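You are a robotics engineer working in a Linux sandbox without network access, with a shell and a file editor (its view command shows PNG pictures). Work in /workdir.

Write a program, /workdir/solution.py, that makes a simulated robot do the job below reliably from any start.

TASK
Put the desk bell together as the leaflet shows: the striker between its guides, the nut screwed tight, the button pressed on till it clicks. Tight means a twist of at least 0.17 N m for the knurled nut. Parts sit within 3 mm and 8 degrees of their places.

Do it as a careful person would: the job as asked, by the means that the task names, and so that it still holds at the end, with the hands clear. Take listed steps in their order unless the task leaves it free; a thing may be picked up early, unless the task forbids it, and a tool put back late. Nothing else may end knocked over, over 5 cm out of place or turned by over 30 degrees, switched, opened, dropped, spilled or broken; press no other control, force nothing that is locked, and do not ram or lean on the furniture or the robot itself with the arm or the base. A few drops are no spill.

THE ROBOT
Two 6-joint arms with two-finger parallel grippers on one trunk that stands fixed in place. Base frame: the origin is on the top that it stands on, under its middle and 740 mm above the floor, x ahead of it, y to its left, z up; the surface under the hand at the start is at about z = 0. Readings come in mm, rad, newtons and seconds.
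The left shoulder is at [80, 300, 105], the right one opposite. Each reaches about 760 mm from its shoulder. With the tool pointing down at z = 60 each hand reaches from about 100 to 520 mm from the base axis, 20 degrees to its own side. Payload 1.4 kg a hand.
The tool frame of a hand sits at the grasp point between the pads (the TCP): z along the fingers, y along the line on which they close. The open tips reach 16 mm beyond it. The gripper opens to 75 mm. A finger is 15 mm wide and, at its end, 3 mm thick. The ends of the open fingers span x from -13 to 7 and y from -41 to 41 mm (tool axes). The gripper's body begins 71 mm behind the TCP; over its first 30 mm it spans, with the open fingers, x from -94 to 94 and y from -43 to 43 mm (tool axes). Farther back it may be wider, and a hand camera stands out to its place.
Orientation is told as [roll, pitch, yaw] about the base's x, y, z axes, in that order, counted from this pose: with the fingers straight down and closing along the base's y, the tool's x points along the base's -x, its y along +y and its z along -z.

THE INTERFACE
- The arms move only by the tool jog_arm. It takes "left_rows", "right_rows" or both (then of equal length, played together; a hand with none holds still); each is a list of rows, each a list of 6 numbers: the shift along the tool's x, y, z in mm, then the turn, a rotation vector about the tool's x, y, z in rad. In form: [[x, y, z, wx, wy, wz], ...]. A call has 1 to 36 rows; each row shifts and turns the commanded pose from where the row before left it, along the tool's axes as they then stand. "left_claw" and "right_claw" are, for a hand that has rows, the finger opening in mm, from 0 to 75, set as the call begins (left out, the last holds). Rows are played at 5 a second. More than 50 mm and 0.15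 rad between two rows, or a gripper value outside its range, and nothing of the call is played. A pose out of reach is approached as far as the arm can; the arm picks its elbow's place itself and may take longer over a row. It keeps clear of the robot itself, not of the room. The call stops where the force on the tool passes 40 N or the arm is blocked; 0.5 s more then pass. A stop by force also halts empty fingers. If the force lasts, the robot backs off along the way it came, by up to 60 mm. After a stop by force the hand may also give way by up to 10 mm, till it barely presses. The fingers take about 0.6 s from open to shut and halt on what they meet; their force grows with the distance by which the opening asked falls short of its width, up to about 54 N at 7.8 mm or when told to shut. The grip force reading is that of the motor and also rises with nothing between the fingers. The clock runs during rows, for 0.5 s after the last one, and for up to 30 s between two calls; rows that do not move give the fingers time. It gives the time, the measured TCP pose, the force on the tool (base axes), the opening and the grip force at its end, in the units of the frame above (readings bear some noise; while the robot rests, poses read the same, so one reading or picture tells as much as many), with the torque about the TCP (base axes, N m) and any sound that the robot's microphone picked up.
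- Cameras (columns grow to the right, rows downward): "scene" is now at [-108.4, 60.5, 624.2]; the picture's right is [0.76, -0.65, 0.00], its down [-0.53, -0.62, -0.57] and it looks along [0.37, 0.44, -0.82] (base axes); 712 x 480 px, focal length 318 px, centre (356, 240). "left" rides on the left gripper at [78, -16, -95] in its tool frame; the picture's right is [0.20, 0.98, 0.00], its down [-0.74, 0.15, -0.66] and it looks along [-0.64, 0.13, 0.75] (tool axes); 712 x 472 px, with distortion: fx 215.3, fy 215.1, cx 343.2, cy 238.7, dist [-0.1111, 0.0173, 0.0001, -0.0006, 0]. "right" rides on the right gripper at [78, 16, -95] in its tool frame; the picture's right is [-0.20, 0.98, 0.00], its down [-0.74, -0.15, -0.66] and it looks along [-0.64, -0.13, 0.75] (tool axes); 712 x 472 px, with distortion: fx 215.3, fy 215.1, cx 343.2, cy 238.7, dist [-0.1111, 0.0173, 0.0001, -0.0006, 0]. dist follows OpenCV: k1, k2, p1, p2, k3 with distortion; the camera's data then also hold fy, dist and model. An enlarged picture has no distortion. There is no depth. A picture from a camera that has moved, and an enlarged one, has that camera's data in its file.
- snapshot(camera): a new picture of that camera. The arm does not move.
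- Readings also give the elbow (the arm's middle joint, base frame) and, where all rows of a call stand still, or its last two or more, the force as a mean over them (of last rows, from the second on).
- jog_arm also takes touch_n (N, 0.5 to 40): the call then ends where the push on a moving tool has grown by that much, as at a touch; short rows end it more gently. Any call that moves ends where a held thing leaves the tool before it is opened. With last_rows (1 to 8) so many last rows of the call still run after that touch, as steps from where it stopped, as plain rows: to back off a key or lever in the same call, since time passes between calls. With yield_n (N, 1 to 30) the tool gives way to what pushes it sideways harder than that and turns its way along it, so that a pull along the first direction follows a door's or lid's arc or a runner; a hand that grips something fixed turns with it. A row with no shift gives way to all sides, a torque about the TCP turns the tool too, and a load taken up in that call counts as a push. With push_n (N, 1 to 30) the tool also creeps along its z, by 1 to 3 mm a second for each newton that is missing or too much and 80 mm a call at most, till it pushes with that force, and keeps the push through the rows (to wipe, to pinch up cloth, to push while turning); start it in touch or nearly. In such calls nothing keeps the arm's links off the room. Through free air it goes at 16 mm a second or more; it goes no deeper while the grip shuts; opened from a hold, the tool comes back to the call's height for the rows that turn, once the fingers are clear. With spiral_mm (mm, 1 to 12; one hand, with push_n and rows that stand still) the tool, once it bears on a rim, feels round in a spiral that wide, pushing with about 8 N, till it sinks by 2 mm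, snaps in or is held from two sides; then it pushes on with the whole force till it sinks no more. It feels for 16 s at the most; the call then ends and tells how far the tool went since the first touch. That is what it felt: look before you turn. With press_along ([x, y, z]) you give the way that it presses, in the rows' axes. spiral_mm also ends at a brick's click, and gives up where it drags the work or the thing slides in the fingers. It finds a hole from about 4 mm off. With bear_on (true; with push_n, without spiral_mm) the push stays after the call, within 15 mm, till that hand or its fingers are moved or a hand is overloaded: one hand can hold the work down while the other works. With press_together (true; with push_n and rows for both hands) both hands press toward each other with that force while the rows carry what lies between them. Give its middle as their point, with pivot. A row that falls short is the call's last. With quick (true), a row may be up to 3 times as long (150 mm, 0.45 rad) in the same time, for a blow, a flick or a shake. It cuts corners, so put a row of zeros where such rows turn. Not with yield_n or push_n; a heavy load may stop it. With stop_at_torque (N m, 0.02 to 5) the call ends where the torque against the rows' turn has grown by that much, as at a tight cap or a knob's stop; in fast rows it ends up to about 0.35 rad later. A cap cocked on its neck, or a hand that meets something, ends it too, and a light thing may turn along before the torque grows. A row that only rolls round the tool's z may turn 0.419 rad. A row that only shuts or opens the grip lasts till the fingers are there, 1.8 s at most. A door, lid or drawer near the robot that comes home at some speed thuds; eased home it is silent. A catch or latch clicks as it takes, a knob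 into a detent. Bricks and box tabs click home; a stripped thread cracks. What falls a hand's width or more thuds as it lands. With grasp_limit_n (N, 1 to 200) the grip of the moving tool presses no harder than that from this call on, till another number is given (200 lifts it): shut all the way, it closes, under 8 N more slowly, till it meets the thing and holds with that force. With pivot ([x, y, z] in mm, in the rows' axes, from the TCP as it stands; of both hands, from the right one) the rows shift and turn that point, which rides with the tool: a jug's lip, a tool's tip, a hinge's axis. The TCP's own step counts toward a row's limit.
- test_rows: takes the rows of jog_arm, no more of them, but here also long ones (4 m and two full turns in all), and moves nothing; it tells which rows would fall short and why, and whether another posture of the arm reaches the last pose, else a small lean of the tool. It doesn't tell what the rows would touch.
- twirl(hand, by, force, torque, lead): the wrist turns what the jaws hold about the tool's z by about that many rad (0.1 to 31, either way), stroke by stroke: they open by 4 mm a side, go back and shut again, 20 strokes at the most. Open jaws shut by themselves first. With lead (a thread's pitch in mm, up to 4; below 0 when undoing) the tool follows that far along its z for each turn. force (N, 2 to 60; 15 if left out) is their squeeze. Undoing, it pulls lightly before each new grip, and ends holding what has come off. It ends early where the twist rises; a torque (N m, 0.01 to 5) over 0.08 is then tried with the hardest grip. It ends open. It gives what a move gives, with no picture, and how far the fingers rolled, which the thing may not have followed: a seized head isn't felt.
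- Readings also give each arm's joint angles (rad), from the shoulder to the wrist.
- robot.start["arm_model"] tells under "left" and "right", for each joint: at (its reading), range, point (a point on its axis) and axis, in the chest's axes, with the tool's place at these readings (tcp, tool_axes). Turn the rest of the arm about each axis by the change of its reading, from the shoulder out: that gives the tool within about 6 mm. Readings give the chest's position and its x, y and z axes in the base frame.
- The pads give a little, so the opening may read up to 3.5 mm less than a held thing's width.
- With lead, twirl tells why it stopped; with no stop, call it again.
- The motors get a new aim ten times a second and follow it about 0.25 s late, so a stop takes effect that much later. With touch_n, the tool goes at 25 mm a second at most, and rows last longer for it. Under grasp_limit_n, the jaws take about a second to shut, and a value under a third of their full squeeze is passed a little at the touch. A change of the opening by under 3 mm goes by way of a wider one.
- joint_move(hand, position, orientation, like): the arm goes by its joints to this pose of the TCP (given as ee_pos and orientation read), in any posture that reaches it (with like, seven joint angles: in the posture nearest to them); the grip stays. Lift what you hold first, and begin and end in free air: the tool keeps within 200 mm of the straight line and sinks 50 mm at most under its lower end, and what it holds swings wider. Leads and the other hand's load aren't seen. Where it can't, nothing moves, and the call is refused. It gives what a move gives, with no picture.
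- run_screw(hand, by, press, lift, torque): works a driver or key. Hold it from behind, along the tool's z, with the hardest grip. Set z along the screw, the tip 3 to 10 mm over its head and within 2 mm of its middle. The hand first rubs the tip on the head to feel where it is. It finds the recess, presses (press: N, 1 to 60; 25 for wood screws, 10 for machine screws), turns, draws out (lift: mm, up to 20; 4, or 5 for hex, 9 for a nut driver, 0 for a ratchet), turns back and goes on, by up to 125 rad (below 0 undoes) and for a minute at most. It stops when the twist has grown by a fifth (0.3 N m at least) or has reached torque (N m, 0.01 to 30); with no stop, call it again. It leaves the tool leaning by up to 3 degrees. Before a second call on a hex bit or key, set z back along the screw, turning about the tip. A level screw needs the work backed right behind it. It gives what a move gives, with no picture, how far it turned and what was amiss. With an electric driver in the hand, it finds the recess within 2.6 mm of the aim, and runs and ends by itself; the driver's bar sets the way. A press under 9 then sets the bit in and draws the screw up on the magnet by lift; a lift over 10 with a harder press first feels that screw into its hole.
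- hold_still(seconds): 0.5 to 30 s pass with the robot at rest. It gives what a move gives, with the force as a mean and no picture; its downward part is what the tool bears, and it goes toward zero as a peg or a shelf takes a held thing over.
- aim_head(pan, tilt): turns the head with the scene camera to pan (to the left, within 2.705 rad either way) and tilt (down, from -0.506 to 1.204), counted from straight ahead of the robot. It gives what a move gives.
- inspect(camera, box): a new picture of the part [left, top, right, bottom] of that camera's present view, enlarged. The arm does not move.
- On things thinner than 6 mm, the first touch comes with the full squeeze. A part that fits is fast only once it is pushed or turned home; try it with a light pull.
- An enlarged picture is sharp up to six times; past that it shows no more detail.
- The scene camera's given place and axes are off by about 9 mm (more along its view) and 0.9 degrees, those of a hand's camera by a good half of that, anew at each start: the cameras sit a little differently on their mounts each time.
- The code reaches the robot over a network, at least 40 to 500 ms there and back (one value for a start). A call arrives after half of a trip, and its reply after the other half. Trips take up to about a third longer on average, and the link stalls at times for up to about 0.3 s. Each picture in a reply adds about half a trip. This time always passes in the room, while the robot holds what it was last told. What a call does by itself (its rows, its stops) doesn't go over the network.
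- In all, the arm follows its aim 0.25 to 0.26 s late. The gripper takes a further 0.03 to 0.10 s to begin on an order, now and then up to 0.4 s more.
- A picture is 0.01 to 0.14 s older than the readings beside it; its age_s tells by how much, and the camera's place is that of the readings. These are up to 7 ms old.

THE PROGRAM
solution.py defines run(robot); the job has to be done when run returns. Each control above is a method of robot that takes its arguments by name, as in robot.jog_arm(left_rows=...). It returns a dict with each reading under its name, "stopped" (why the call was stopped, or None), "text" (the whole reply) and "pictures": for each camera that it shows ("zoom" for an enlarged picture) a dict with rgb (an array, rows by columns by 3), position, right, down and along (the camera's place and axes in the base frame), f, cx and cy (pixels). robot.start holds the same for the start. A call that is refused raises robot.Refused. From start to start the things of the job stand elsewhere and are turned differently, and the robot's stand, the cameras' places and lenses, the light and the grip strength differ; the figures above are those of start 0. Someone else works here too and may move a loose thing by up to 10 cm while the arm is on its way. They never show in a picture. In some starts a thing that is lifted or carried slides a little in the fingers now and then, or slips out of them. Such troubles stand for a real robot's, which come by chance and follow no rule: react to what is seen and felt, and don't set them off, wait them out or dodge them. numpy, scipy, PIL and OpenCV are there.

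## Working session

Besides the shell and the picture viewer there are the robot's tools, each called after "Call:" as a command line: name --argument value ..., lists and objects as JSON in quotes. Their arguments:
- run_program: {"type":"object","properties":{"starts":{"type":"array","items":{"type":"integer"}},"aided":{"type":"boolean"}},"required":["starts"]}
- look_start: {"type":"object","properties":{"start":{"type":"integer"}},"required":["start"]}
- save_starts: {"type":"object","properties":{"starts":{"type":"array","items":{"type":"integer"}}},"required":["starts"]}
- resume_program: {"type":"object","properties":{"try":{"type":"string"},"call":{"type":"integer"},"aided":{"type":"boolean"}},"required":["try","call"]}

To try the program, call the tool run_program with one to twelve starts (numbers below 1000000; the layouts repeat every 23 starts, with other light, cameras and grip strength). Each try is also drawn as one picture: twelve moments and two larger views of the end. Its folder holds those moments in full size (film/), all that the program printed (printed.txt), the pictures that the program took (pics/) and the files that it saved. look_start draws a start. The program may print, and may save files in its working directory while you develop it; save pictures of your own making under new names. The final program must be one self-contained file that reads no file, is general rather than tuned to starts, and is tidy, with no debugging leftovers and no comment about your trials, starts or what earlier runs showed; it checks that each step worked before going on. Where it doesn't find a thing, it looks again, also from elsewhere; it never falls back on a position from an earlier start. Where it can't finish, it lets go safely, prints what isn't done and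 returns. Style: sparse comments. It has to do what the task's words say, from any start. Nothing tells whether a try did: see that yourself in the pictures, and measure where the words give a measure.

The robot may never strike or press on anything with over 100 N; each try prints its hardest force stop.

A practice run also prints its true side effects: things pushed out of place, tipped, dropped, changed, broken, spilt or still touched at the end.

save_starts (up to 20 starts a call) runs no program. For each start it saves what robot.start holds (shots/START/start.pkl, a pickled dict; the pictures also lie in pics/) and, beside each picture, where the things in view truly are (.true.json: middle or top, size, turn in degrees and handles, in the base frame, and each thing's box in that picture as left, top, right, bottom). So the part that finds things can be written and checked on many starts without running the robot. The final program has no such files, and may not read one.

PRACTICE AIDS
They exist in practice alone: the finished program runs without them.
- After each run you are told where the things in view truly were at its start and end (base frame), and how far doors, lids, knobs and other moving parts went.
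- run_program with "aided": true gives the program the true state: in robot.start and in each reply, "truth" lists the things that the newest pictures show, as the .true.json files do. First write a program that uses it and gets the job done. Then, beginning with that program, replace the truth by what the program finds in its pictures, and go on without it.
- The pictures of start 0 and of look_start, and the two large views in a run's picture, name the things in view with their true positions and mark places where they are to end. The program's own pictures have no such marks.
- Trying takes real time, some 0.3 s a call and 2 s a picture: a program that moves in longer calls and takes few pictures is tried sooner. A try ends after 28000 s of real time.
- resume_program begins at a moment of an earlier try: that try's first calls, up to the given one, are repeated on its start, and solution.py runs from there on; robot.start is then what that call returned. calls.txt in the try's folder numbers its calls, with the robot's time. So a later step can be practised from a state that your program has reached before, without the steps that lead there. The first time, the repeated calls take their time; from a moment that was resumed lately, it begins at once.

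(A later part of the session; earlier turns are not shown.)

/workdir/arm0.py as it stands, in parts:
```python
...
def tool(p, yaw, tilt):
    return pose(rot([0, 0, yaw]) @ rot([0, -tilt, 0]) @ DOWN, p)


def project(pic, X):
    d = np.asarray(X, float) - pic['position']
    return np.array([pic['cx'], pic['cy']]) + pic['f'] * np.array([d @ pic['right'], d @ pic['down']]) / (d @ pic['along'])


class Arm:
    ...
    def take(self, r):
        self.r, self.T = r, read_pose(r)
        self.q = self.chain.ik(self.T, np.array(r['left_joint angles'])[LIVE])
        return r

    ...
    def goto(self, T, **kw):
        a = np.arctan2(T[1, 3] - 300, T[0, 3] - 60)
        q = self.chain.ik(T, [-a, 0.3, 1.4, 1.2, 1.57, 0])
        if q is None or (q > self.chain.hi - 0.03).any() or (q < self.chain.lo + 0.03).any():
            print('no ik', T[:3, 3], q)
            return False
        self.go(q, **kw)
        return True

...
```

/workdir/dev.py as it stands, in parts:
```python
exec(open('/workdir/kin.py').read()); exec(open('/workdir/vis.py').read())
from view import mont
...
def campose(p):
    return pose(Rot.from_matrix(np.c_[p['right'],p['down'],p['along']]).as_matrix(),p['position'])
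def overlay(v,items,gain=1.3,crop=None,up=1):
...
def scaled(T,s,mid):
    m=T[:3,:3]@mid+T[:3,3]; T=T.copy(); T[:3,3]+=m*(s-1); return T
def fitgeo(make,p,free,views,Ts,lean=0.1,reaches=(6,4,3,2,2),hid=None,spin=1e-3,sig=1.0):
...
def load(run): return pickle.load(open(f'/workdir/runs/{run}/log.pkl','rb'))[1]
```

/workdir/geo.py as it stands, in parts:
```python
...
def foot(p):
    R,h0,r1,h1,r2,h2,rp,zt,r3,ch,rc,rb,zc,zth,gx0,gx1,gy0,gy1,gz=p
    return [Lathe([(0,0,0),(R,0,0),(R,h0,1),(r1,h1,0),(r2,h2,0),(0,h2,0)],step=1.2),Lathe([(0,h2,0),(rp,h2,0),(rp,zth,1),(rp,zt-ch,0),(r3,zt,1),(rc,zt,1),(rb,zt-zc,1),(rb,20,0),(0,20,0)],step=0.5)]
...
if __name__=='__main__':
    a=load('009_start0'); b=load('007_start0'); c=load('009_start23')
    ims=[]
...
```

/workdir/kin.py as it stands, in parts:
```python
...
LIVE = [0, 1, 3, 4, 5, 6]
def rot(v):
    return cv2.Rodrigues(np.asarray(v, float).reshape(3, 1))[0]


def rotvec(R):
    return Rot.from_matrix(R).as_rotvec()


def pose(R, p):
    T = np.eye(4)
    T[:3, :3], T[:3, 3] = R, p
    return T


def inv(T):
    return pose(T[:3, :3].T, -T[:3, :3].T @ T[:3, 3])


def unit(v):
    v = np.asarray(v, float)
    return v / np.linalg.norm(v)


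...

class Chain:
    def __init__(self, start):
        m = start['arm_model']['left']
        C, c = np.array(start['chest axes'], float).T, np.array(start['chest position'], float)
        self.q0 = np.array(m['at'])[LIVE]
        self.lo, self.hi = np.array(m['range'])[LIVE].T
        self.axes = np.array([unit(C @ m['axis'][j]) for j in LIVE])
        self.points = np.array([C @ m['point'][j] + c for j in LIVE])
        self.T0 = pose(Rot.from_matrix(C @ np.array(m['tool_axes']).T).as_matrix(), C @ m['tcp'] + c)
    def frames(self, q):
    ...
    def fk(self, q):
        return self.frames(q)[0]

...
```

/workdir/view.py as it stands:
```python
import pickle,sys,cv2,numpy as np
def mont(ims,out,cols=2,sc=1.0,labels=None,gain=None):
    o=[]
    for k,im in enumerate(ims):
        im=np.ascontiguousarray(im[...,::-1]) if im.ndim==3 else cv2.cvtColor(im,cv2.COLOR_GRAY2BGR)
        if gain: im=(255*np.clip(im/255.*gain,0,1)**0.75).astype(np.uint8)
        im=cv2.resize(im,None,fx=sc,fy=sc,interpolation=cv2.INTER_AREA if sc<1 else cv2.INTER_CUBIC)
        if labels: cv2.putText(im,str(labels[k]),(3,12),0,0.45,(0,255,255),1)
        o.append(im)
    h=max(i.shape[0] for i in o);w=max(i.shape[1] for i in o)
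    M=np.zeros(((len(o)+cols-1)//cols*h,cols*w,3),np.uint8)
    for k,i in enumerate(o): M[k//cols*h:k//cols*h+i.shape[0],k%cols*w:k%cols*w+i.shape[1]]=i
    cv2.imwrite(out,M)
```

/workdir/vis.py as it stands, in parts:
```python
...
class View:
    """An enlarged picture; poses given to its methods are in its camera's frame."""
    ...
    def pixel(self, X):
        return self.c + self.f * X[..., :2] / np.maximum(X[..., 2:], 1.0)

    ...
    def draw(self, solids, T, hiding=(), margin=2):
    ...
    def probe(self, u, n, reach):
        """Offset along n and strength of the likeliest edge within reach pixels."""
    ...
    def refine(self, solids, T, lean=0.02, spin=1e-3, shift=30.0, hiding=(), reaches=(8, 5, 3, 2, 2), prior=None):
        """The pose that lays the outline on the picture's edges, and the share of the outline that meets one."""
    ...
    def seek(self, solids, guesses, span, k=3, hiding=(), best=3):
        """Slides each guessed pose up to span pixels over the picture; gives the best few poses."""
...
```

View /workdir/tmp/m0.png

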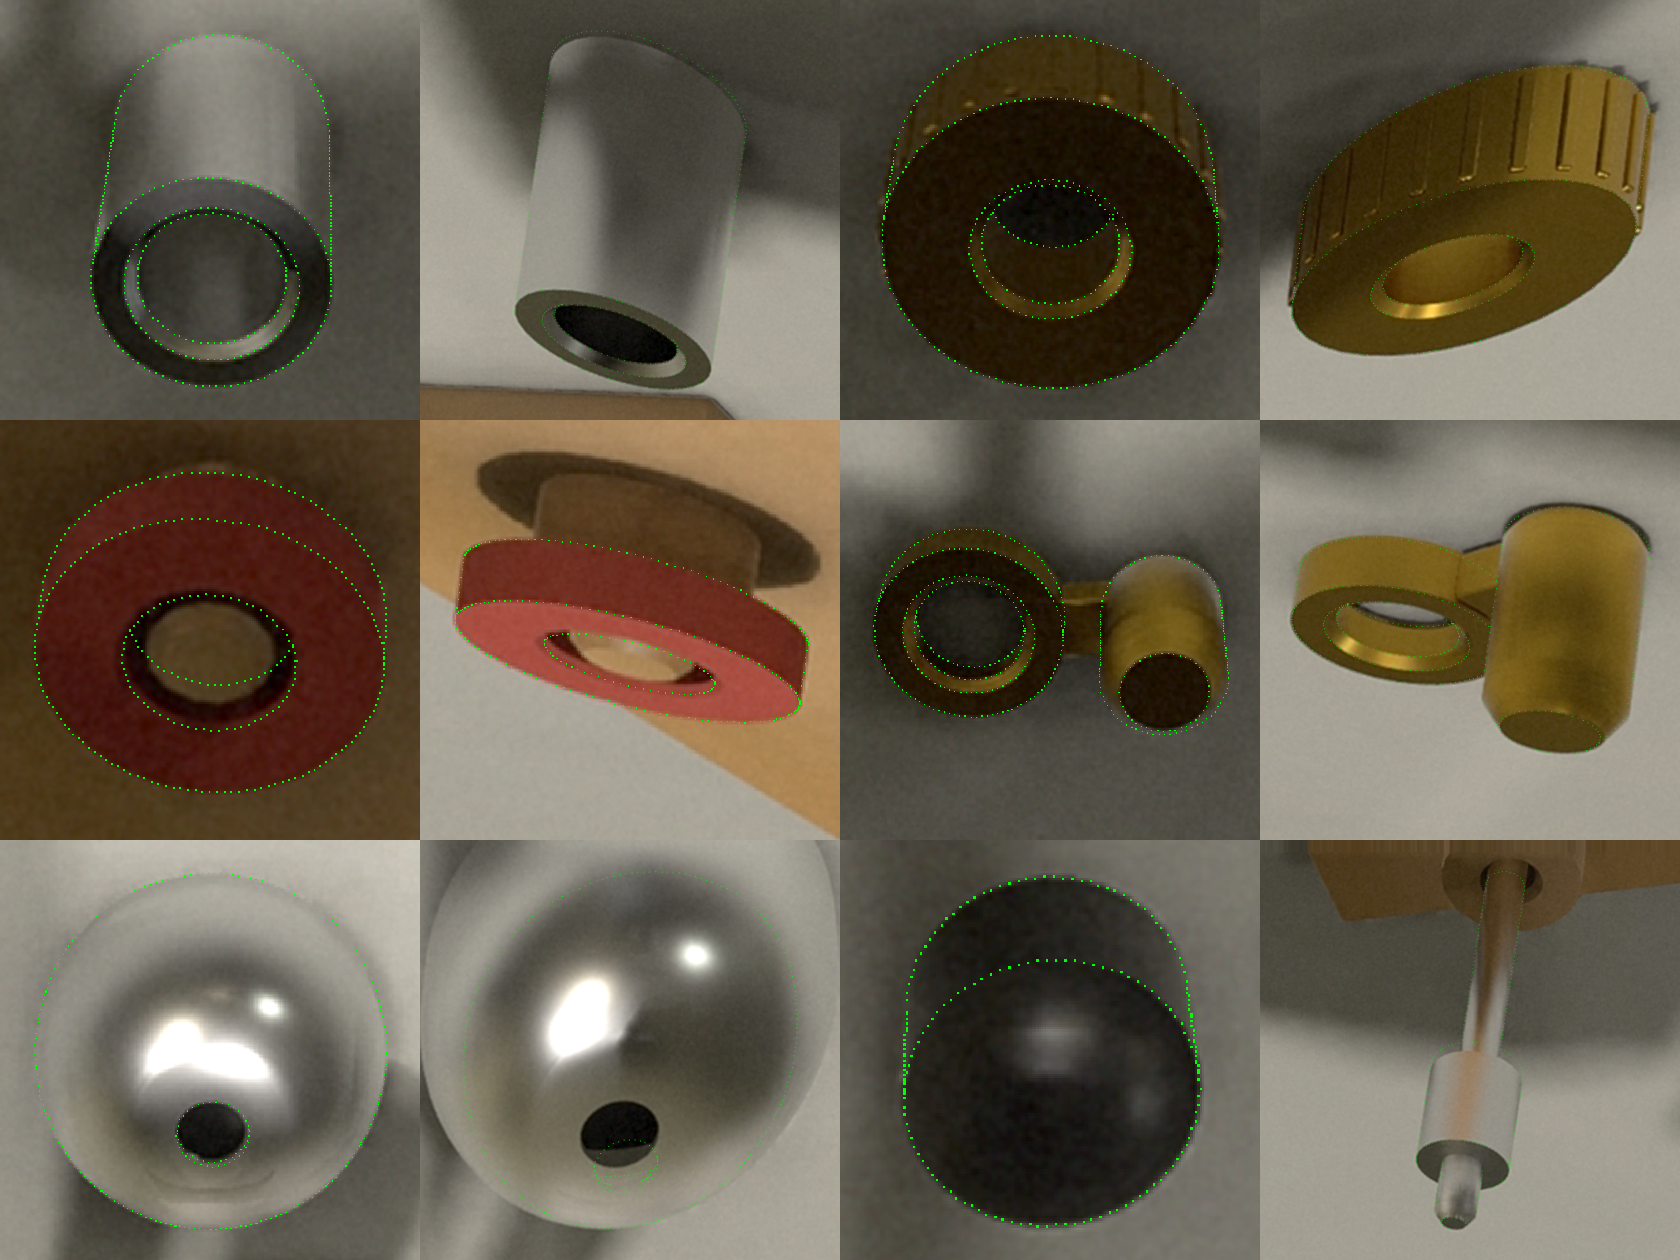

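```bash
cd /workdir; cat > cal0.py <<'E'
from geo import *
S=foot([42,6.2,36,11.2,26,12.5,4.9,55,3.9,1.4,3.35,2.44,1.18,42.4,0,0,0,0,0])
out={}
for run,st in (('009_start0',0),('009_start23',23)):
    log,sh=pickle.load(open(f'runs/{run}/log.pkl','rb'))
    D=[]
    for s in sh:
        if s[0] not in('cal','foot'): continue
        v=View(s[3]); T0=inv(campose(s[3]))@pose(np.eye(3),[376,316,0])
        c=v.seek(S,[scaled(T0,k,[0,0,10]) for k in np.arange(0.85,1.16,0.03)],120)
        T,q=max((v.refine(S,x[1],lean=0.1,reaches=(12,8,5,3,2,2)) for x in c),key=lambda a:a[1])
        l=[l for l in log if np.allclose(l[1],s[1])][0]
        M=inv(s[2])@campose(s[3])
        if q>0.6: D.append((s[1],l[0],T,v.info,M,q))
    print(len(D),np.mean([d[4][:3,3] for d in D],0),np.std([d[4][:3,3] for d in D],0),np.mean([d[4][:3,:3] for d in D],0).T.round(4).tolist())
    out[st]=D
pickle.dump(out,open('tmp/cal.pkl','wb'))
E
python3 cal0.py
cat > cal1.py <<'E'
from dev import *
from scipy.optimize import least_squares
out=pickle.load(open('tmp/cal.pkl','rb'))
def grav(ch,q):
    T,ax,pt=ch.frames(q)
    hand=(T@[-35,0,-110,1])[:3]
    m=[(1,(pt[1]+pt[2])/2,1.4),(2,(pt[2]+pt[3])/2,1.0),(3,pt[4],0.45),(4,pt[5],0.4),(5,hand,0.8)]
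    return np.array([sum(np.cross(c-pt[j],[0,0,-9.81*w])@ax[j]/1000 for l,c,w in m if l>=j) for j in range(6)])
for st,D in out.items():
    ch=Chain(pickle.load(open(f'shots/{st}/start.pkl','rb')))
    M0=pose(Rot.from_matrix(np.mean([d[4][:3,:3] for d in D],0)).as_matrix(),np.mean([d[4][:3,3] for d in D],0))
    G=np.array([grav(ch,d[0]) for d in D]); Dr=np.array([np.clip((d[1]-d[0])/0.01,-1,1) for d in D])
    print('grav',G.mean(0),G.std(0))
    names=['off']*6+['mt']*3+['mr']*3+['F']*3+['flex']*6+['play']*6+['gain']*6+['tilt']*2+['f']
    def res(x,use,sig):
        p=np.zeros(len(names)); p[use]=x; R=[]
        for d,g,dr in zip(D,G,Dr):
            q=d[0]+(p[:6]+p[15:21]*g+p[21:27]*dr+p[27:33]*(d[0]-ch.q0))/1000
            C=pose(rot([p[33]/1000,p[34]/1000,0]),[0,0,0])@ch.fk(q)@M0@pose(rot(p[9:12]/1000),p[6:9])
            T=d[2].copy(); T[2,3]*=1+p[35]/1000
            W=C@T
            R.append(np.r_[(W@[0,0,30,1])[:3]-p[12:15]-[376,316,30],W[:2,2]*150])
        return np.r_[np.ravel(R),x/sig*0.5]
    SIG=np.r_[np.ones(6)*30,np.ones(3)*5,np.ones(3)*10,0.4,0.4,0.1,np.ones(6)*10,np.ones(6)*5,np.ones(6)*20,10,10,10]
    for sets in (['mt','mr','F'],['off','mt','mr','F'],['off','mt','mr','F','flex'],['off','mt','mr','F','flex','play'],['off','mt','mr','F','flex','play','f'],['off','mt','mr','F','flex','play','gain','tilt','f']):
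        use=[i for i,n in enumerate(names) if n in sets]
        r=least_squares(res,np.zeros(len(use)),args=(use,SIG[use]))
        e=r.fun[:len(D)*5].reshape(-1,5)
        print(st,'rms',np.sqrt((e**2).mean(0)),' '.join(f"{n}={r.x[[k for k,i in enumerate(use) if names[i]==n]].round(1)}" for n in sets))
E
python3 cal1.py
```

```text
41 [ 77.75 -15.62 -94.98] [0.36 0.37 0.38] [[0.2017, 0.9795, 0.0017], [-0.7387, 0.1532, -0.6563], [-0.6431, 0.1311, 0.7545]]
41 [ 77.79 -16.57 -94.97] [0.45 0.46 0.32] [[0.2028, 0.9792, -0.0002], [-0.7385, 0.1528, -0.6567], [-0.643, 0.1334, 0.7541]]
grav [0.   5.23 5.76 0.6  0.02 0.  ] [0.   2.02 0.23 0.24 0.09 0.01]
0 rms [0.74 0.99 1.08 1.26 1.12] mt=[5.1 1.7 3.6] mr=[ -8.  -30.1  22.5] F=[-1.2  0.3  0.1]
0 rms [0.55 1.   0.63 0.74 0.69] off=[  8.6  -8.1  10.8 -15.7   6.1 -30.9] mt=[2.1 3.5 4.1] mr=[  2.1 -10.3  -6.1] F=[1.1 0.1 0.1]
0 rms [0.44 0.92 0.48 0.75 0.67] off=[  7.4 -17.7   9.1 -12.1   4.8 -31.4] mt=[2.1 2.  5.6] mr=[ 1.4 -9.7 -5.5] F=[0.2 0.  0. ] flex=[ 0.   0.9 -0.3  7.8 22.3  2.3]
0 rms [0.37 0.31 0.41 0.66 0.58] off=[  7.7 -12.5   1.7 -10.4   4.6 -31.6] mt=[2.  1.7 5.8] mr=[ 1.1 -9.7 -5.4] F=[1.2 0.1 0. ] flex=[ 0.   0.7  0.   6.7  8.4 -0.2] play=[-3.7 -0.7  0.1 -0.3 -2.1  0.3]
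0 rms [0.34 0.31 0.39 0.66 0.58] off=[  8.  -13.3   7.4 -13.6   4.8 -31.5] mt=[2.  2.4 6.8] mr=[ 1.4 -9.7 -5.4] F=[1.1 0.1 0. ] flex=[ 0.   0.6 -0.2  5.7  5.  -0.5] play=[-3.7 -0.7 -0.  -0.4 -2.1  0.3] f=[-6.5]
0 rms [0.35 0.27 0.33 0.61 0.48] off=[ 10.2   5.5  -5.6 -11.7   7.3 -31. ] mt=[1.7 1.7 6.9] mr=[ 0.9 -8.7 -4.4] F=[ 0.8  0.  -0. ] flex=[-0.   0.2  1.1  7.3  4.6 -0.3] play=[-3.5 -0.6 -0.2 -0.5 -2.2 -0.5] gain=[-1.   5.2  3.9  5.  -5.4  3.5] tilt=[ -1.3 -12.3] f=[-2.]
grav [0.   5.23 5.75 0.59 0.02 0.  ] [0.   2.01 0.23 0.24 0.09 0.01]
23 rms [0.72 1.06 1.09 1.27 1.06] mt=[ 5.2  2.4 -8. ] mr=[-10.7 -28.9  31.6] F=[-1.   0.2  0.1]
23 rms [0.56 1.05 0.66 0.69 0.52] off=[  7.8  -9.3  13.  -17.4   5.7 -36. ] mt=[ 1.2  4.6 -7.6] mr=[ 0.1 -5.8 -0.4] F=[1.2 0.1 0.1]
23 rms [0.5  0.96 0.5  0.77 0.52] off=[  6.4 -19.9  16.7 -15.3   4.3 -36.6] mt=[ 1.2  3.7 -6.5] mr=[-0.3 -5.2  0.2] F=[0.2 0.  0. ] flex=[-0.   1.  -0.6  5.1 19.7  3.7]
23 rms [0.46 0.45 0.42 0.69 0.44] off=[  7.1 -15.6   8.3 -14.6   4.3 -36.8] mt=[ 1.1  3.6 -6.4] mr=[-0.8 -5.3  0.2] F=[1.2 0.1 0. ] flex=[-0.   0.9  0.2  4.4  8.1  1. ] play=[-3.8 -1.1 -0.1 -0.  -2.   0.5]
23 rms [0.45 0.45 0.4  0.69 0.44] off=[  7.3 -16.2  13.  -17.3   4.4 -36.8] mt=[ 1.1  4.2 -5.5] mr=[-0.5 -5.3  0.1] F=[1.1 0.1 0. ] flex=[0.  0.8 0.  3.5 5.3 0.8] play=[-3.8 -1.1 -0.3 -0.1 -2.   0.5] f=[-5.5]
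23 rms [0.45 0.44 0.35 0.64 0.34] off=[  9.4  14.7  -5.9 -16.2   7.  -36.6] mt=[ 0.8  3.7 -5. ] mr=[-0.6 -4.4  1.1] F=[ 0.8  0.  -0. ] flex=[-0.  -1.1  2.6  4.2  4.4  0.5] play=[-3.5 -0.9 -0.4 -0.1 -2.   0. ] gain=[-2.4 15.1  0.7  1.7 -5.4  1.2] tilt=[ -1.5 -11.5] f=[-4.1]
```

```bash
cd /workdir; python3 -c "
from dev import *
a=load('009_start0');c=load('009_start23')
ims=[]
for s in (a[0],a[2],a[3],a[5]):
    im=(255*np.clip(s[3]['rgb']/255.*2.2,0,1)**0.7).astype(np.uint8); ims.append(im); print(s[3]['f'],s[3]['cx'],s[3]['cy'])
mont(ims,'tmp/m0.png',2,1.1)
"
```

```text
610.7 355.9 253.4
610.7 355.9 253.4
1055.3 356.6 263.5
1055.3 356.6 263.5
```

View /workdir/tmp/m0.png

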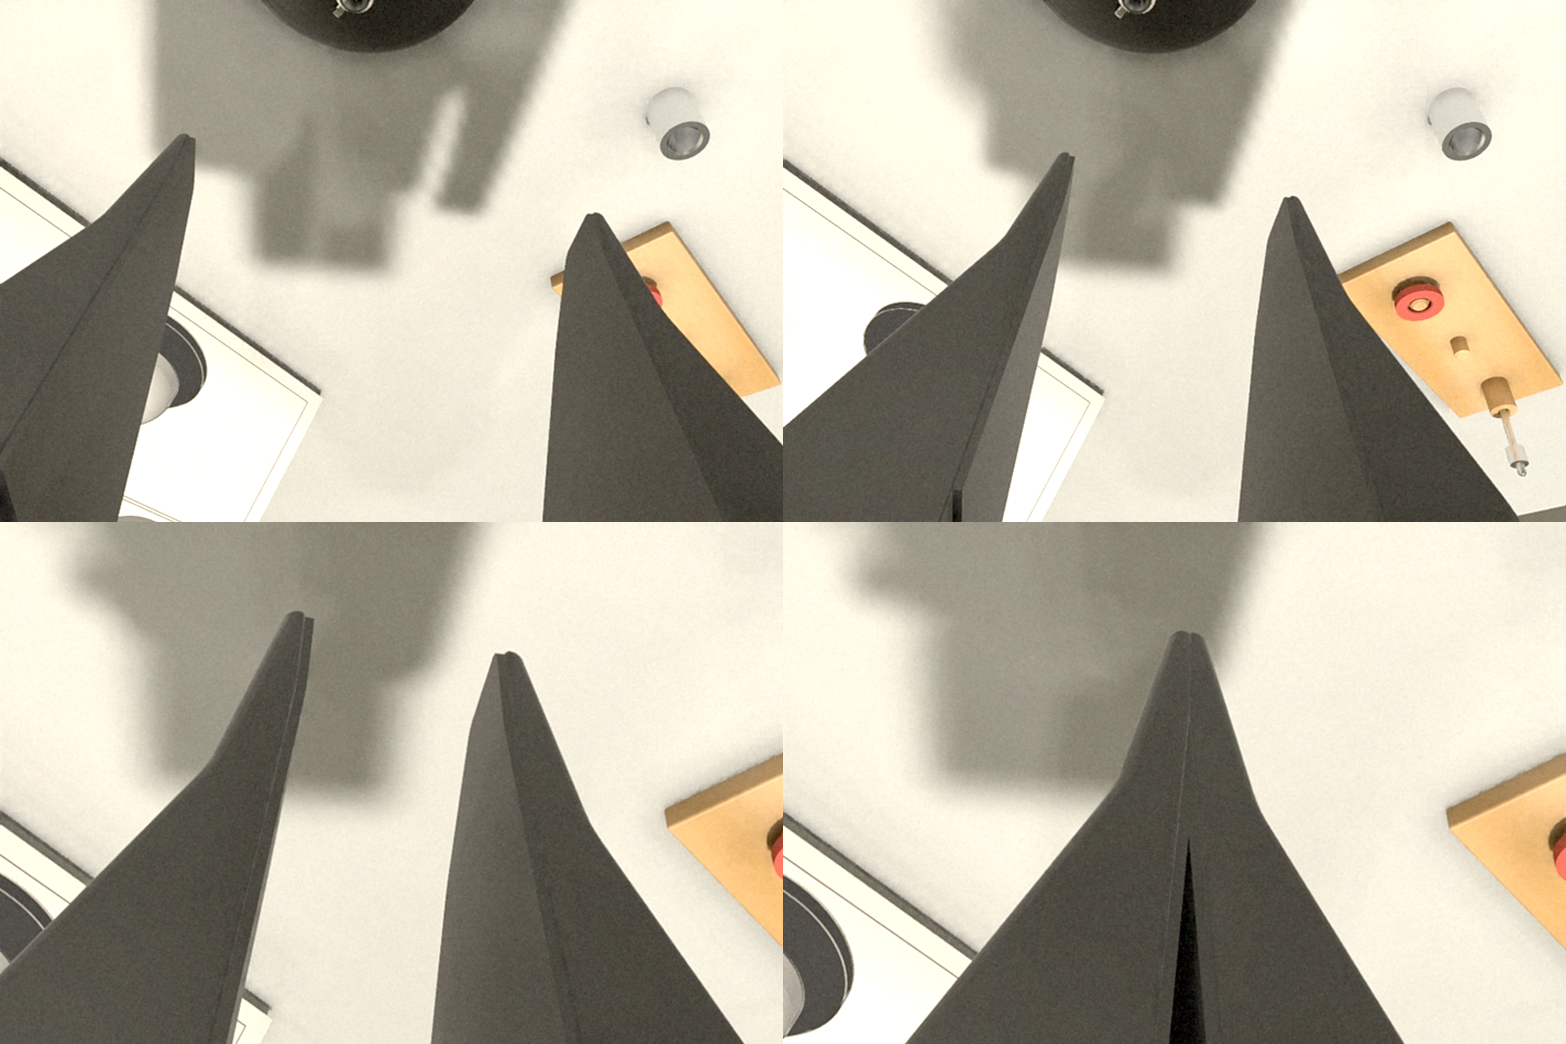

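```bash
cd /workdir; cat > geo2.py <<'E'
from geo import *
class Wire:
    def __init__(self,lines,counts=None):
        self.counts=counts or [max(1,int(np.linalg.norm(np.subtract(b,a))/0.5)) for a,b in lines]
        self.P=np.concatenate([np.array(a)+np.outer((np.arange(k)+0.5)/k,np.subtract(b,a)) for (a,b),k in zip(lines,self.counts)])
        self.D=np.concatenate([np.tile(unit(np.subtract(b,a)),(k,1)) for (a,b),k in zip(lines,self.counts)])
    def edges(self,eye): return self.P,self.D
    def holds(self,X): return np.zeros(X.shape[:-1],bool)
def fing(p,w):
    ax,bx,bz,cx,cz,dx,dy,dz,ex,ey,ez,fx,fy,y0=p
    L=[];C=[]
    for s in (-1,1):
        f=lambda x,y,z:(x,s*(w/2+y),z)
        A,B,Cc,D,E,F=f(ax,y0,-15),f(bx,y0,bz),f(cx,y0,cz),f(dx,dy,dz),f(ex,ey,ez),f(fx,fy,-18)
        L+=[(D,E),(E,F)];C+=[30,40]
        if w>5: L+=[(Cc,D)];C+=[5]
        if w>38 or (s>0 and w>15): L+=[(A,B),(B,Cc)]; C+=[50,16]
    return [Wire(L,C)]
Rc=np.array([[0.2022, 0.9793, 0.0], [-0.7386, 0.153, -0.6565], [-0.643, 0.1325, 0.7543]])
M0=pose(Rot.from_matrix(Rc.T).as_matrix(),[78,-16,-95])
from scipy.optimize import least_squares
p=np.array([-33,-5,15.5,6.3,15.7,6.8,2.8,15.8,6.8,6.5,0,7,17,0.])
runs=[load('009_start0'),load('009_start23')]
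W=[75,60,40,20,8,0]
V=[[View(s[3]) for s in r[:6]] for r in runs]
MT=[np.array([2,2,5.5,0.001,-0.0097,-0.0054]),np.array([1.1,3.7,-6,-0.0005,-0.005,0])]
def TT(m): return inv(M0@pose(rot(m[3:]),m[:3]))
m=[x.copy() for x in MT]
for k in range(2):
    c=V[k][0].seek(fing(p,75),[scaled(TT(m[k]),s,[0,0,10]) for s in np.arange(0.9,1.1,0.02)],60)
    D=inv(M0)@inv(c[0][1]); m[k]=np.r_[D[:3,3],rotvec(D[:3,:3])]; print(m[k])
for reach in (14,14,10,8,5,3,3,2,2):
    obs=[]
    for k in range(2):
        for v,w in zip(V[k],W):
            P,u,n=v.draw(fing(p,w),TT(m[k])); off,g=v.probe(u,n,reach)
            obs.append((k,v,w,v.kept,n,(u*n).sum(1)+off,g/(g+0.1)))
    def res(x):
        R=[]
        for k,v,w,kept,n,goal,g in obs:
            T=TT(x[14+6*k:20+6*k]); X=fing(x[:14],w)[0].P[kept]@T[:3,:3].T+T[:3,3]
            R.append(g*((v.pixel(X)*n).sum(1)-goal))
        pri=[(x[7]-15.8)*30,(x[5]-6.7)*30,(x[8]-x[5])*10,(x[11]-x[5])*1,(x[2]-x[4])*3,(x[4]-x[7])*3,x[13]*1]
        for k in range(2): pri+=list((x[17+6*k:20+6*k]-MT[k][3:])/0.01)
        return np.r_[np.concatenate(R),pri]
    r=least_squares(res,np.r_[p,m[0],m[1]],loss='cauchy',f_scale=max(0.6,0.3*reach),x_scale='jac',max_nfev=12); p=r.x[:14]; m=[r.x[14:20],r.x[20:26]]
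print(p,np.median(np.abs(r.fun))); print(m[0]*[1,1,1,1e3,1e3,1e3],m[1]*[1,1,1,1e3,1e3,1e3])
for k in range(2):
    for v,w in zip(V[k],W):
        T,q=v.refine(fing(p,w),TT(m[k]),lean=0.003,spin=0.003,reaches=(3,2,2)); print(w,(inv(TT(m[k]))@T)[:3,3],round(q,2),end=' | ')
    print()
ims=[overlay(V[0][i],[(fing(p,W[i]),TT(m[0]))],crop=560,up=2,gain=2) for i in (0,3,5)]
# guides
S=foot([42,6.2,36,11.2,26,12.5,4.9,55,3.9,1.4,3.35,2.44,1.18,42.4,0,0,0,0,0])
def withg(p): 
    x0,x1,y0,y1,z=p
    def box(a,b): return [((x0,a,z),(x1,a,z)),((x0,b,z),(x1,b,z)),((x0,a,z),(x0,b,z)),((x1,a,z),(x1,b,z))]
    return foot([42,6.2,36,11.2,26,12.5,4.9,55,3.9,1.4,3.35,2.44,1.18,42.4,0,0,0,0,0])+[Wire(box(y0,y1)+box(-y0,-y1),[16,16,3,3]*2)]
b=load('007_start0')
g=[13,23,6.5,8.5,18]
Vs=[];Ts=[]
for s in [b[1],b[4],b[35],runs[0][6],runs[0][10]]+[s for s in runs[0]+runs[1] if s[0]=='cal'][::4]:
    v=View(s[3]); T0=inv(campose(s[3]))@pose(rot([0,0,np.radians(-32.5)]),[376,316,0])
    c=v.seek(S,[scaled(T0,k,[0,0,10]) for k in np.arange(0.85,1.16,0.03)],120)
    T,q=max((v.refine(S,x[1],lean=0.1,reaches=(12,8,5,3,2,2)) for x in c),key=lambda a:a[1])
    Vs.append(v);Ts.append(T)
g,Ts=fitgeo(withg,g,[0,1,2,3,4],Vs,Ts,spin=0.05,reaches=(8,6,5,4,3,2,2))
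ims+=[overlay(Vs[i],[(withg(g)[1:],Ts[i])],crop=560,up=2) for i in (0,1,2)]
mont(ims,'tmp/m0.png',3)
E
python3 geo2.py
```

```text
[ 1.4   1.41  5.49  0.   -0.01 -0.01]
[ 0.45  1.74 -6.   -0.   -0.   -0.  ]
[-29.11  -5.56  15.59   6.02  15.79   6.7    2.76  15.8    6.69   7.67 -11.38   4.71  21.8    0.11] 0.16780924834903727
[  0.47   2.     5.58   0.57  -3.15 -14.45] [-0.46  2.41 -6.57 -5.17  0.23 -4.8 ]
75 [ 0.01  0.   -0.08] 0.66 | 60 [-0.01  0.01 -0.07] 0.67 | 40 [-0.06  0.02  0.01] 0.63 | 20 [-0.02 -0.    0.09] 0.53 | 8 [-0.06  0.01  0.15] 0.47 | 0 [-0.13  0.04  0.21] 0.12 | 
75 [0.01 0.01 0.  ] 0.66 | 60 [-0.02  0.02  0.06] 0.67 | 40 [-0.06  0.02  0.08] 0.62 | 20 [ 0.03 -0.02  0.05] 0.52 | 8 [ 0.07 -0.01 -0.13] 0.46 | 0 [ 1.08 -0.13 -1.23] 0.12 | 
8 [13.01 23.16  6.4   8.74 18.08] 0.683
6 [13.01 23.24  6.39  8.84 18.05] 0.714
5 [12.98 23.22  6.38  8.87 18.11] 0.723
4 [12.95 23.2   6.38  8.88 18.15] 0.73
3 [12.9  23.15  6.37  8.88 18.23] 0.734
2 [12.85 23.1   6.37  8.88 18.31] 0.734
2 [12.81 23.08  6.37  8.88 18.35] 0.735
sd [0.12 0.12 0.03 0.03 0.15]
```

View /workdir/tmp/m0.png

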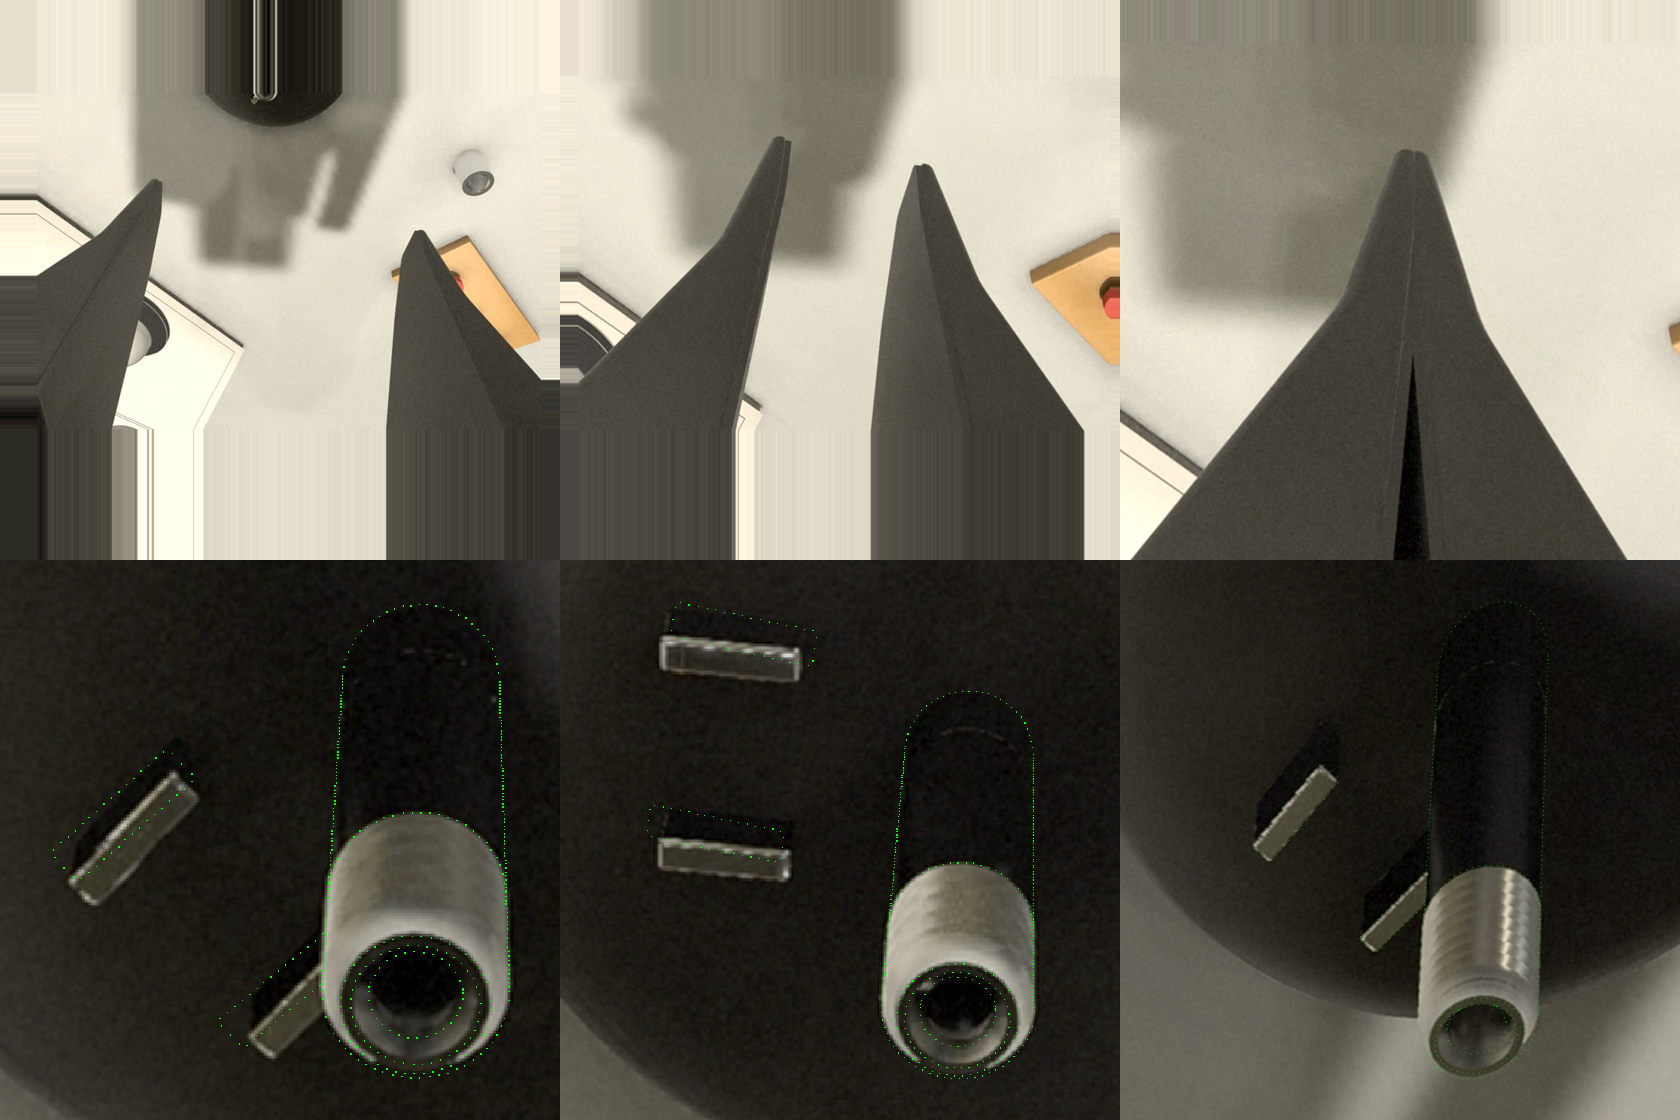

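```bash
cd /workdir; sed -i 's/f(fx,fy,-18)/f(fx,fy,-38)/; s/6.8,6.5,0,7,17,0.\]/6.8,7.7,-11.3,7,19,0.]/; s/p=np.array(\[-33,/p=np.array([-29.1,/' geo2.py; python3 - <<'E'
s=open('/workdir/geo2.py').read()
s=s.replace("    Vs.append(v);Ts.append(T)\n","    T,q=max((v.refine(withg(g),T@pose(rot([0,0,a]),[0,0,0]),lean=0.01,spin=0.03,reaches=(4,3,2)) for a in np.arange(-0.15,0.16,0.03)),key=lambda a:a[1])\n    Vs.append(v);Ts.append(T)\n").replace("g=[13,23,6.5,8.5,18]","g=[12.8,23.1,6.4,8.9,18.4]").replace("reaches=(8,6,5,4,3,2,2))","reaches=(3,3,2,2,2,2))")
s=s.replace("crop=560,up=2,gain=2)","crop=560,up=1,gain=2)")
open('/workdir/geo2.py','w').write(s)
E
python3 geo2.py
```

```text
[ 1.42  1.43  5.49  0.   -0.01 -0.01]
[ 0.47  2.44 -6.   -0.   -0.   -0.  ]
[-29.37  -5.52  15.6    6.08  15.74   6.7    2.76  15.8    6.71   7.72 -11.98   6.73  18.53   0.12] 0.12455679623653318
[  0.44   2.44   5.61   4.14  -2.93 -13.3 ] [-0.53  3.18 -6.54  0.38  0.75 -3.7 ]
75 [ 0.02  0.01 -0.04] 0.87 | 60 [-0.01  0.01 -0.04] 0.89 | 40 [-0.06  0.02  0.03] 0.83 | 20 [-0.01 -0.01  0.06] 0.85 | 8 [ 0.08 -0.02 -0.1 ] 0.93 | 0 [-0.26  0.06  0.48] 0.08 | 
75 [0.01 0.01 0.04] 0.89 | 60 [-0.02  0.02  0.05] 0.89 | 40 [-0.07  0.02  0.1 ] 0.85 | 20 [ 0.07 -0.03 -0.1 ] 0.86 | 8 [ 0.06 -0.01 -0.1 ] 0.94 | 0 [ 2.17 -0.37 -3.2 ] 0.07 | 
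3 [12.86 23.13  6.38  8.92 18.3 ] 0.74
3 [12.88 23.13  6.37  8.92 18.26] 0.741
2 [12.88 23.13  6.37  8.92 18.24] 0.741
2 [12.88 23.13  6.36  8.93 18.23] 0.74
2 [12.88 23.12  6.36  8.93 18.22] 0.74
2 [12.88 23.12  6.36  8.93 18.22] 0.74
sd [0.11 0.11 0.03 0.03 0.13]
```

View /workdir/tmp/m0.png

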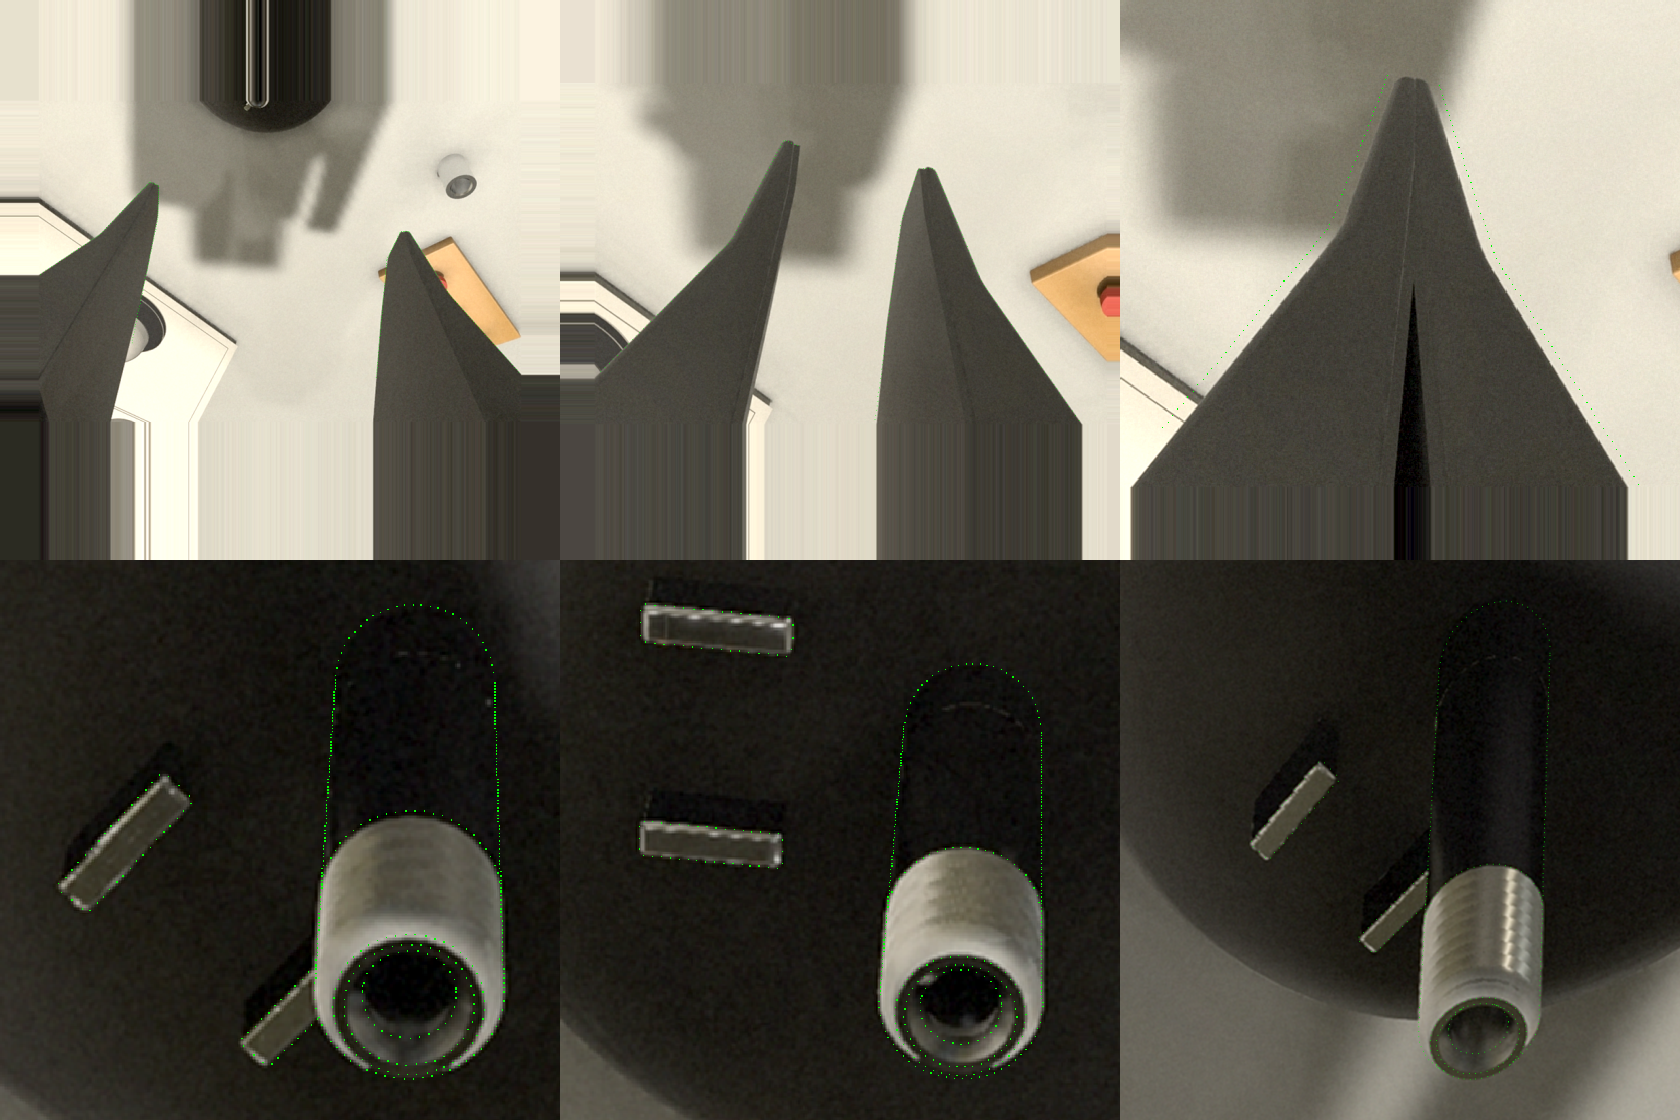

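```bash
cd /workdir
python3 - <<'E'
s=open('/workdir/kin.py').read()
i=s.index('class Chain')
s=s[:i]+'''def lifted(T, dz):
    return pose(T[:3, :3], T[:3, 3] + [0, 0, dz])


def turn_z(a):
    return pose(rot([0, 0, a]), [0, 0, 0])


def wrap(a):
    return (a + np.pi) % (2 * np.pi) - np.pi


class Chain:
    """The left arm's six joints, from the model that the robot gives."""

    def __init__(self, start):
        m = start['arm_model']['left']
        C, c = np.array(start['chest axes'], float).T, np.array(start['chest position'], float)
        self.q0 = np.array(m['at'])[LIVE]
        self.lo, self.hi = np.array(m['range'])[LIVE].T
        self.axes = np.array([unit(C @ m['axis'][j]) for j in LIVE])
        self.points = np.array([C @ m['point'][j] + c for j in LIVE])
        self.T0 = pose(Rot.from_matrix(C @ np.array(m['tool_axes']).T).as_matrix(), C @ m['tcp'] + c)
        T, _, p = self.frames(np.array([0, 0, 1, 1, 1, 0]) * np.pi / 2)
        wrist = np.array([p[5, 0], p[5, 1], p[4, 2]])
        self.base, self.level, self.wrist = p[0, :2], T[:3, :3], T[:3, :3].T @ (wrist - T[:3, 3])
        flat = [x[0] - p[0, 0] + 1j * x[2] for x in (p[1], p[2], p[3], wrist)]
        self.shoulder, (self.upper, self.fore, self.neck) = flat[0], np.diff(flat)

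    def frames(self, q):
        R, p = np.eye(3), np.zeros(3)
        axes, points = [], []
        for a, o, d in zip(self.axes, self.points, q - self.q0):
            axes.append(R @ a)
            points.append(R @ o + p)
            S = rot(a * d)
            R, p = R @ S, p + R @ (o - S @ o)
        return pose(R, p) @ self.T0, np.array(axes), np.array(points)

    def fk(self, q):
        return self.frames(q)[0]

    def jac(self, q):
        T, axes, points = self.frames(q)
        return T, np.vstack([np.cross(axes, T[:3, 3] - points).T, axes.T])

    def ik(self, T):
        """Joint angles for a tool pose, elbow up; None where it is out of reach."""
        w = T[:3, 3] + T[:3, :3] @ self.wrist
        d = w[:2] - self.base
        az = np.arctan2(d[1], d[0])
        E = rot([0, 0, -az]) @ T[:3, :3] @ self.level.T
        pitch, roll, spin = np.arctan2(E[0, 2], E[2, 2]), np.arcsin(np.clip(-E[1, 2], -1, 1)), np.arctan2(E[1, 0], E[1, 1])
        v = np.hypot(*d) + 1j * w[2] - self.neck * np.exp(-1j * pitch) - self.shoulder
        a, b = abs(self.upper), abs(self.fore)
        c = (a * a + abs(v) ** 2 - b * b) / (2 * a * abs(v))
        if abs(c) >= 1:
            return None
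        upper = a * np.exp(1j * (np.angle(v) + np.arccos(c)))
        q2, q23 = np.angle(self.upper / upper), np.angle(self.fore / (v - upper))
        return np.array([-az, q2, q23 - q2 + np.pi / 2, pitch - q23 + np.pi / 2, roll + np.pi / 2, spin])

    def solve(self, T):
        q = self.ik(T)
        for _ in range(2):
            A, J = self.jac(q)
            q = q + np.linalg.lstsq(J, np.r_[T[:3, 3] - A[:3, 3], rotvec(T[:3, :3] @ A[:3, :3].T)], rcond=1e-6)[0]
        return q

    def slack(self, q):
        return -1.0 if q is None else min((q - self.lo).min(), (self.hi - q).min())
'''
open('/workdir/kin.py','w').write(s)
s=open('/workdir/arm0.py').read()
s=s.replace("self.chain.ik(self.T, np.array(r['left_joint angles'])[LIVE])","self.chain.solve(self.T)").replace("self.chain.ik(T, [-a, 0.3, 1.4, 1.2, 1.57, 0])","self.chain.ik(T)")
open('/workdir/arm0.py','w').write(s)
E
python3 -c "
from dev import *
for st in (0,1,14):
  s=pickle.load(open(f'shots/{st}/start.pkl','rb'));ch=Chain(s)
  rng=np.random.default_rng(0);E=[]
  for i in range(200):
    q=np.array([0,0.4,1.5,0.8,1.57,0])+rng.uniform(-1,1,6)*[2,0.5,0.6,0.7,0.8,2]
    E.append(np.r_[ch.ik(ch.fk(q))-q,ch.solve(ch.fk(q))-q])
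  print(np.percentile(np.abs(E),95,axis=0)*1000, ch.wrist,ch.shoulder,ch.upper,ch.fore,ch.neck)
"
cat > exp.py <<'E'
import pickle
def run(robot):
    A=Arm(robot); B=A.chain.base
    shots=[]
    def at(az,r,z,yaw,tilt): return tool([B[0]+r*np.cos(az),B[1]+r*np.sin(az),z],az+yaw,tilt)
    az0=-A.q[0]
    A.goto(at(az0,230,200,0,0.35))
    A.goto(at(1.75,230,200,0,0.35)); A.goto(at(1.75,340,190,0,0.35))
    robot.aim_head(pan=0.55,tilt=0.9)
    p=robot.snapshot(camera='scene')['pictures']['scene']; shots.append(('scene',A.q,A.T,p))
    for X in ([130,150,0],[330,300,0],[430,500,0]):
        u=project(p,X); k=np.linalg.norm(X-p['position'])/p['f']/0.9; W,H=356/k,240/k
        z=robot.inspect(camera='scene',box=[int(u[0]-W),int(u[1]-H),int(u[0]+W),int(u[1]+H)])['pictures']['zoom']
        shots.append(('szoom',A.q,A.T,z))
    for az,yaw,r in ((1.2,1.57,220),(0.5,0,260),(0.5,1.57,220),(-0.3,1.57,220),(-1.0,1.57,190)):
        T=at(az,r,190,yaw,0.3*(yaw==0)); T[:3,:3]=rot(np.array([np.sin(az),-np.cos(az),0])*0.25)@T[:3,:3]
        A.goto(T,left_claw=0)
        z=robot.inspect(camera='left',box=[0,0,712,472])['pictures']['zoom']
        shots.append(('hand',A.q,A.T,z))
    pickle.dump((A.log,shots),open('log.pkl','wb'))
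E
cat kin.py arm0.py exp.py > solution.py
```

```text
[0.07 0.09 0.14 0.23 0.15 0.11 0.   0.   0.   0.   0.   0.  ] [ -43.98   -0.04 -166.32] (20.0009899678344+104.9j) (-0.00048621995820496977+263.9869199759372j) (245.06497440147953+60.01412049959197j) (-0.03207193942085951-73.95910986280984j)
[0.13 0.2  0.26 0.24 0.15 0.13 0.   0.   0.   0.   0.   0.  ] [ -44.07   -0.01 -166.3 ] (19.9944229344797+105j) (-0.020472462641720313+263.9937796698895j) (244.99711627486104+60.015606414162505j) (0.03146967037406512-74.00346867077889j)
[0.12 0.1  0.1  0.05 0.15 0.11 0.   0.   0.   0.   0.   0.  ] [ -44.07   -0.06 -166.28] (20.00099574545576+105j) (0.04279611887048418+264.0559754304965j) (245.00532019809583+59.99752359873037j) (-0.020162939959050163-74.03791492534407j)
```

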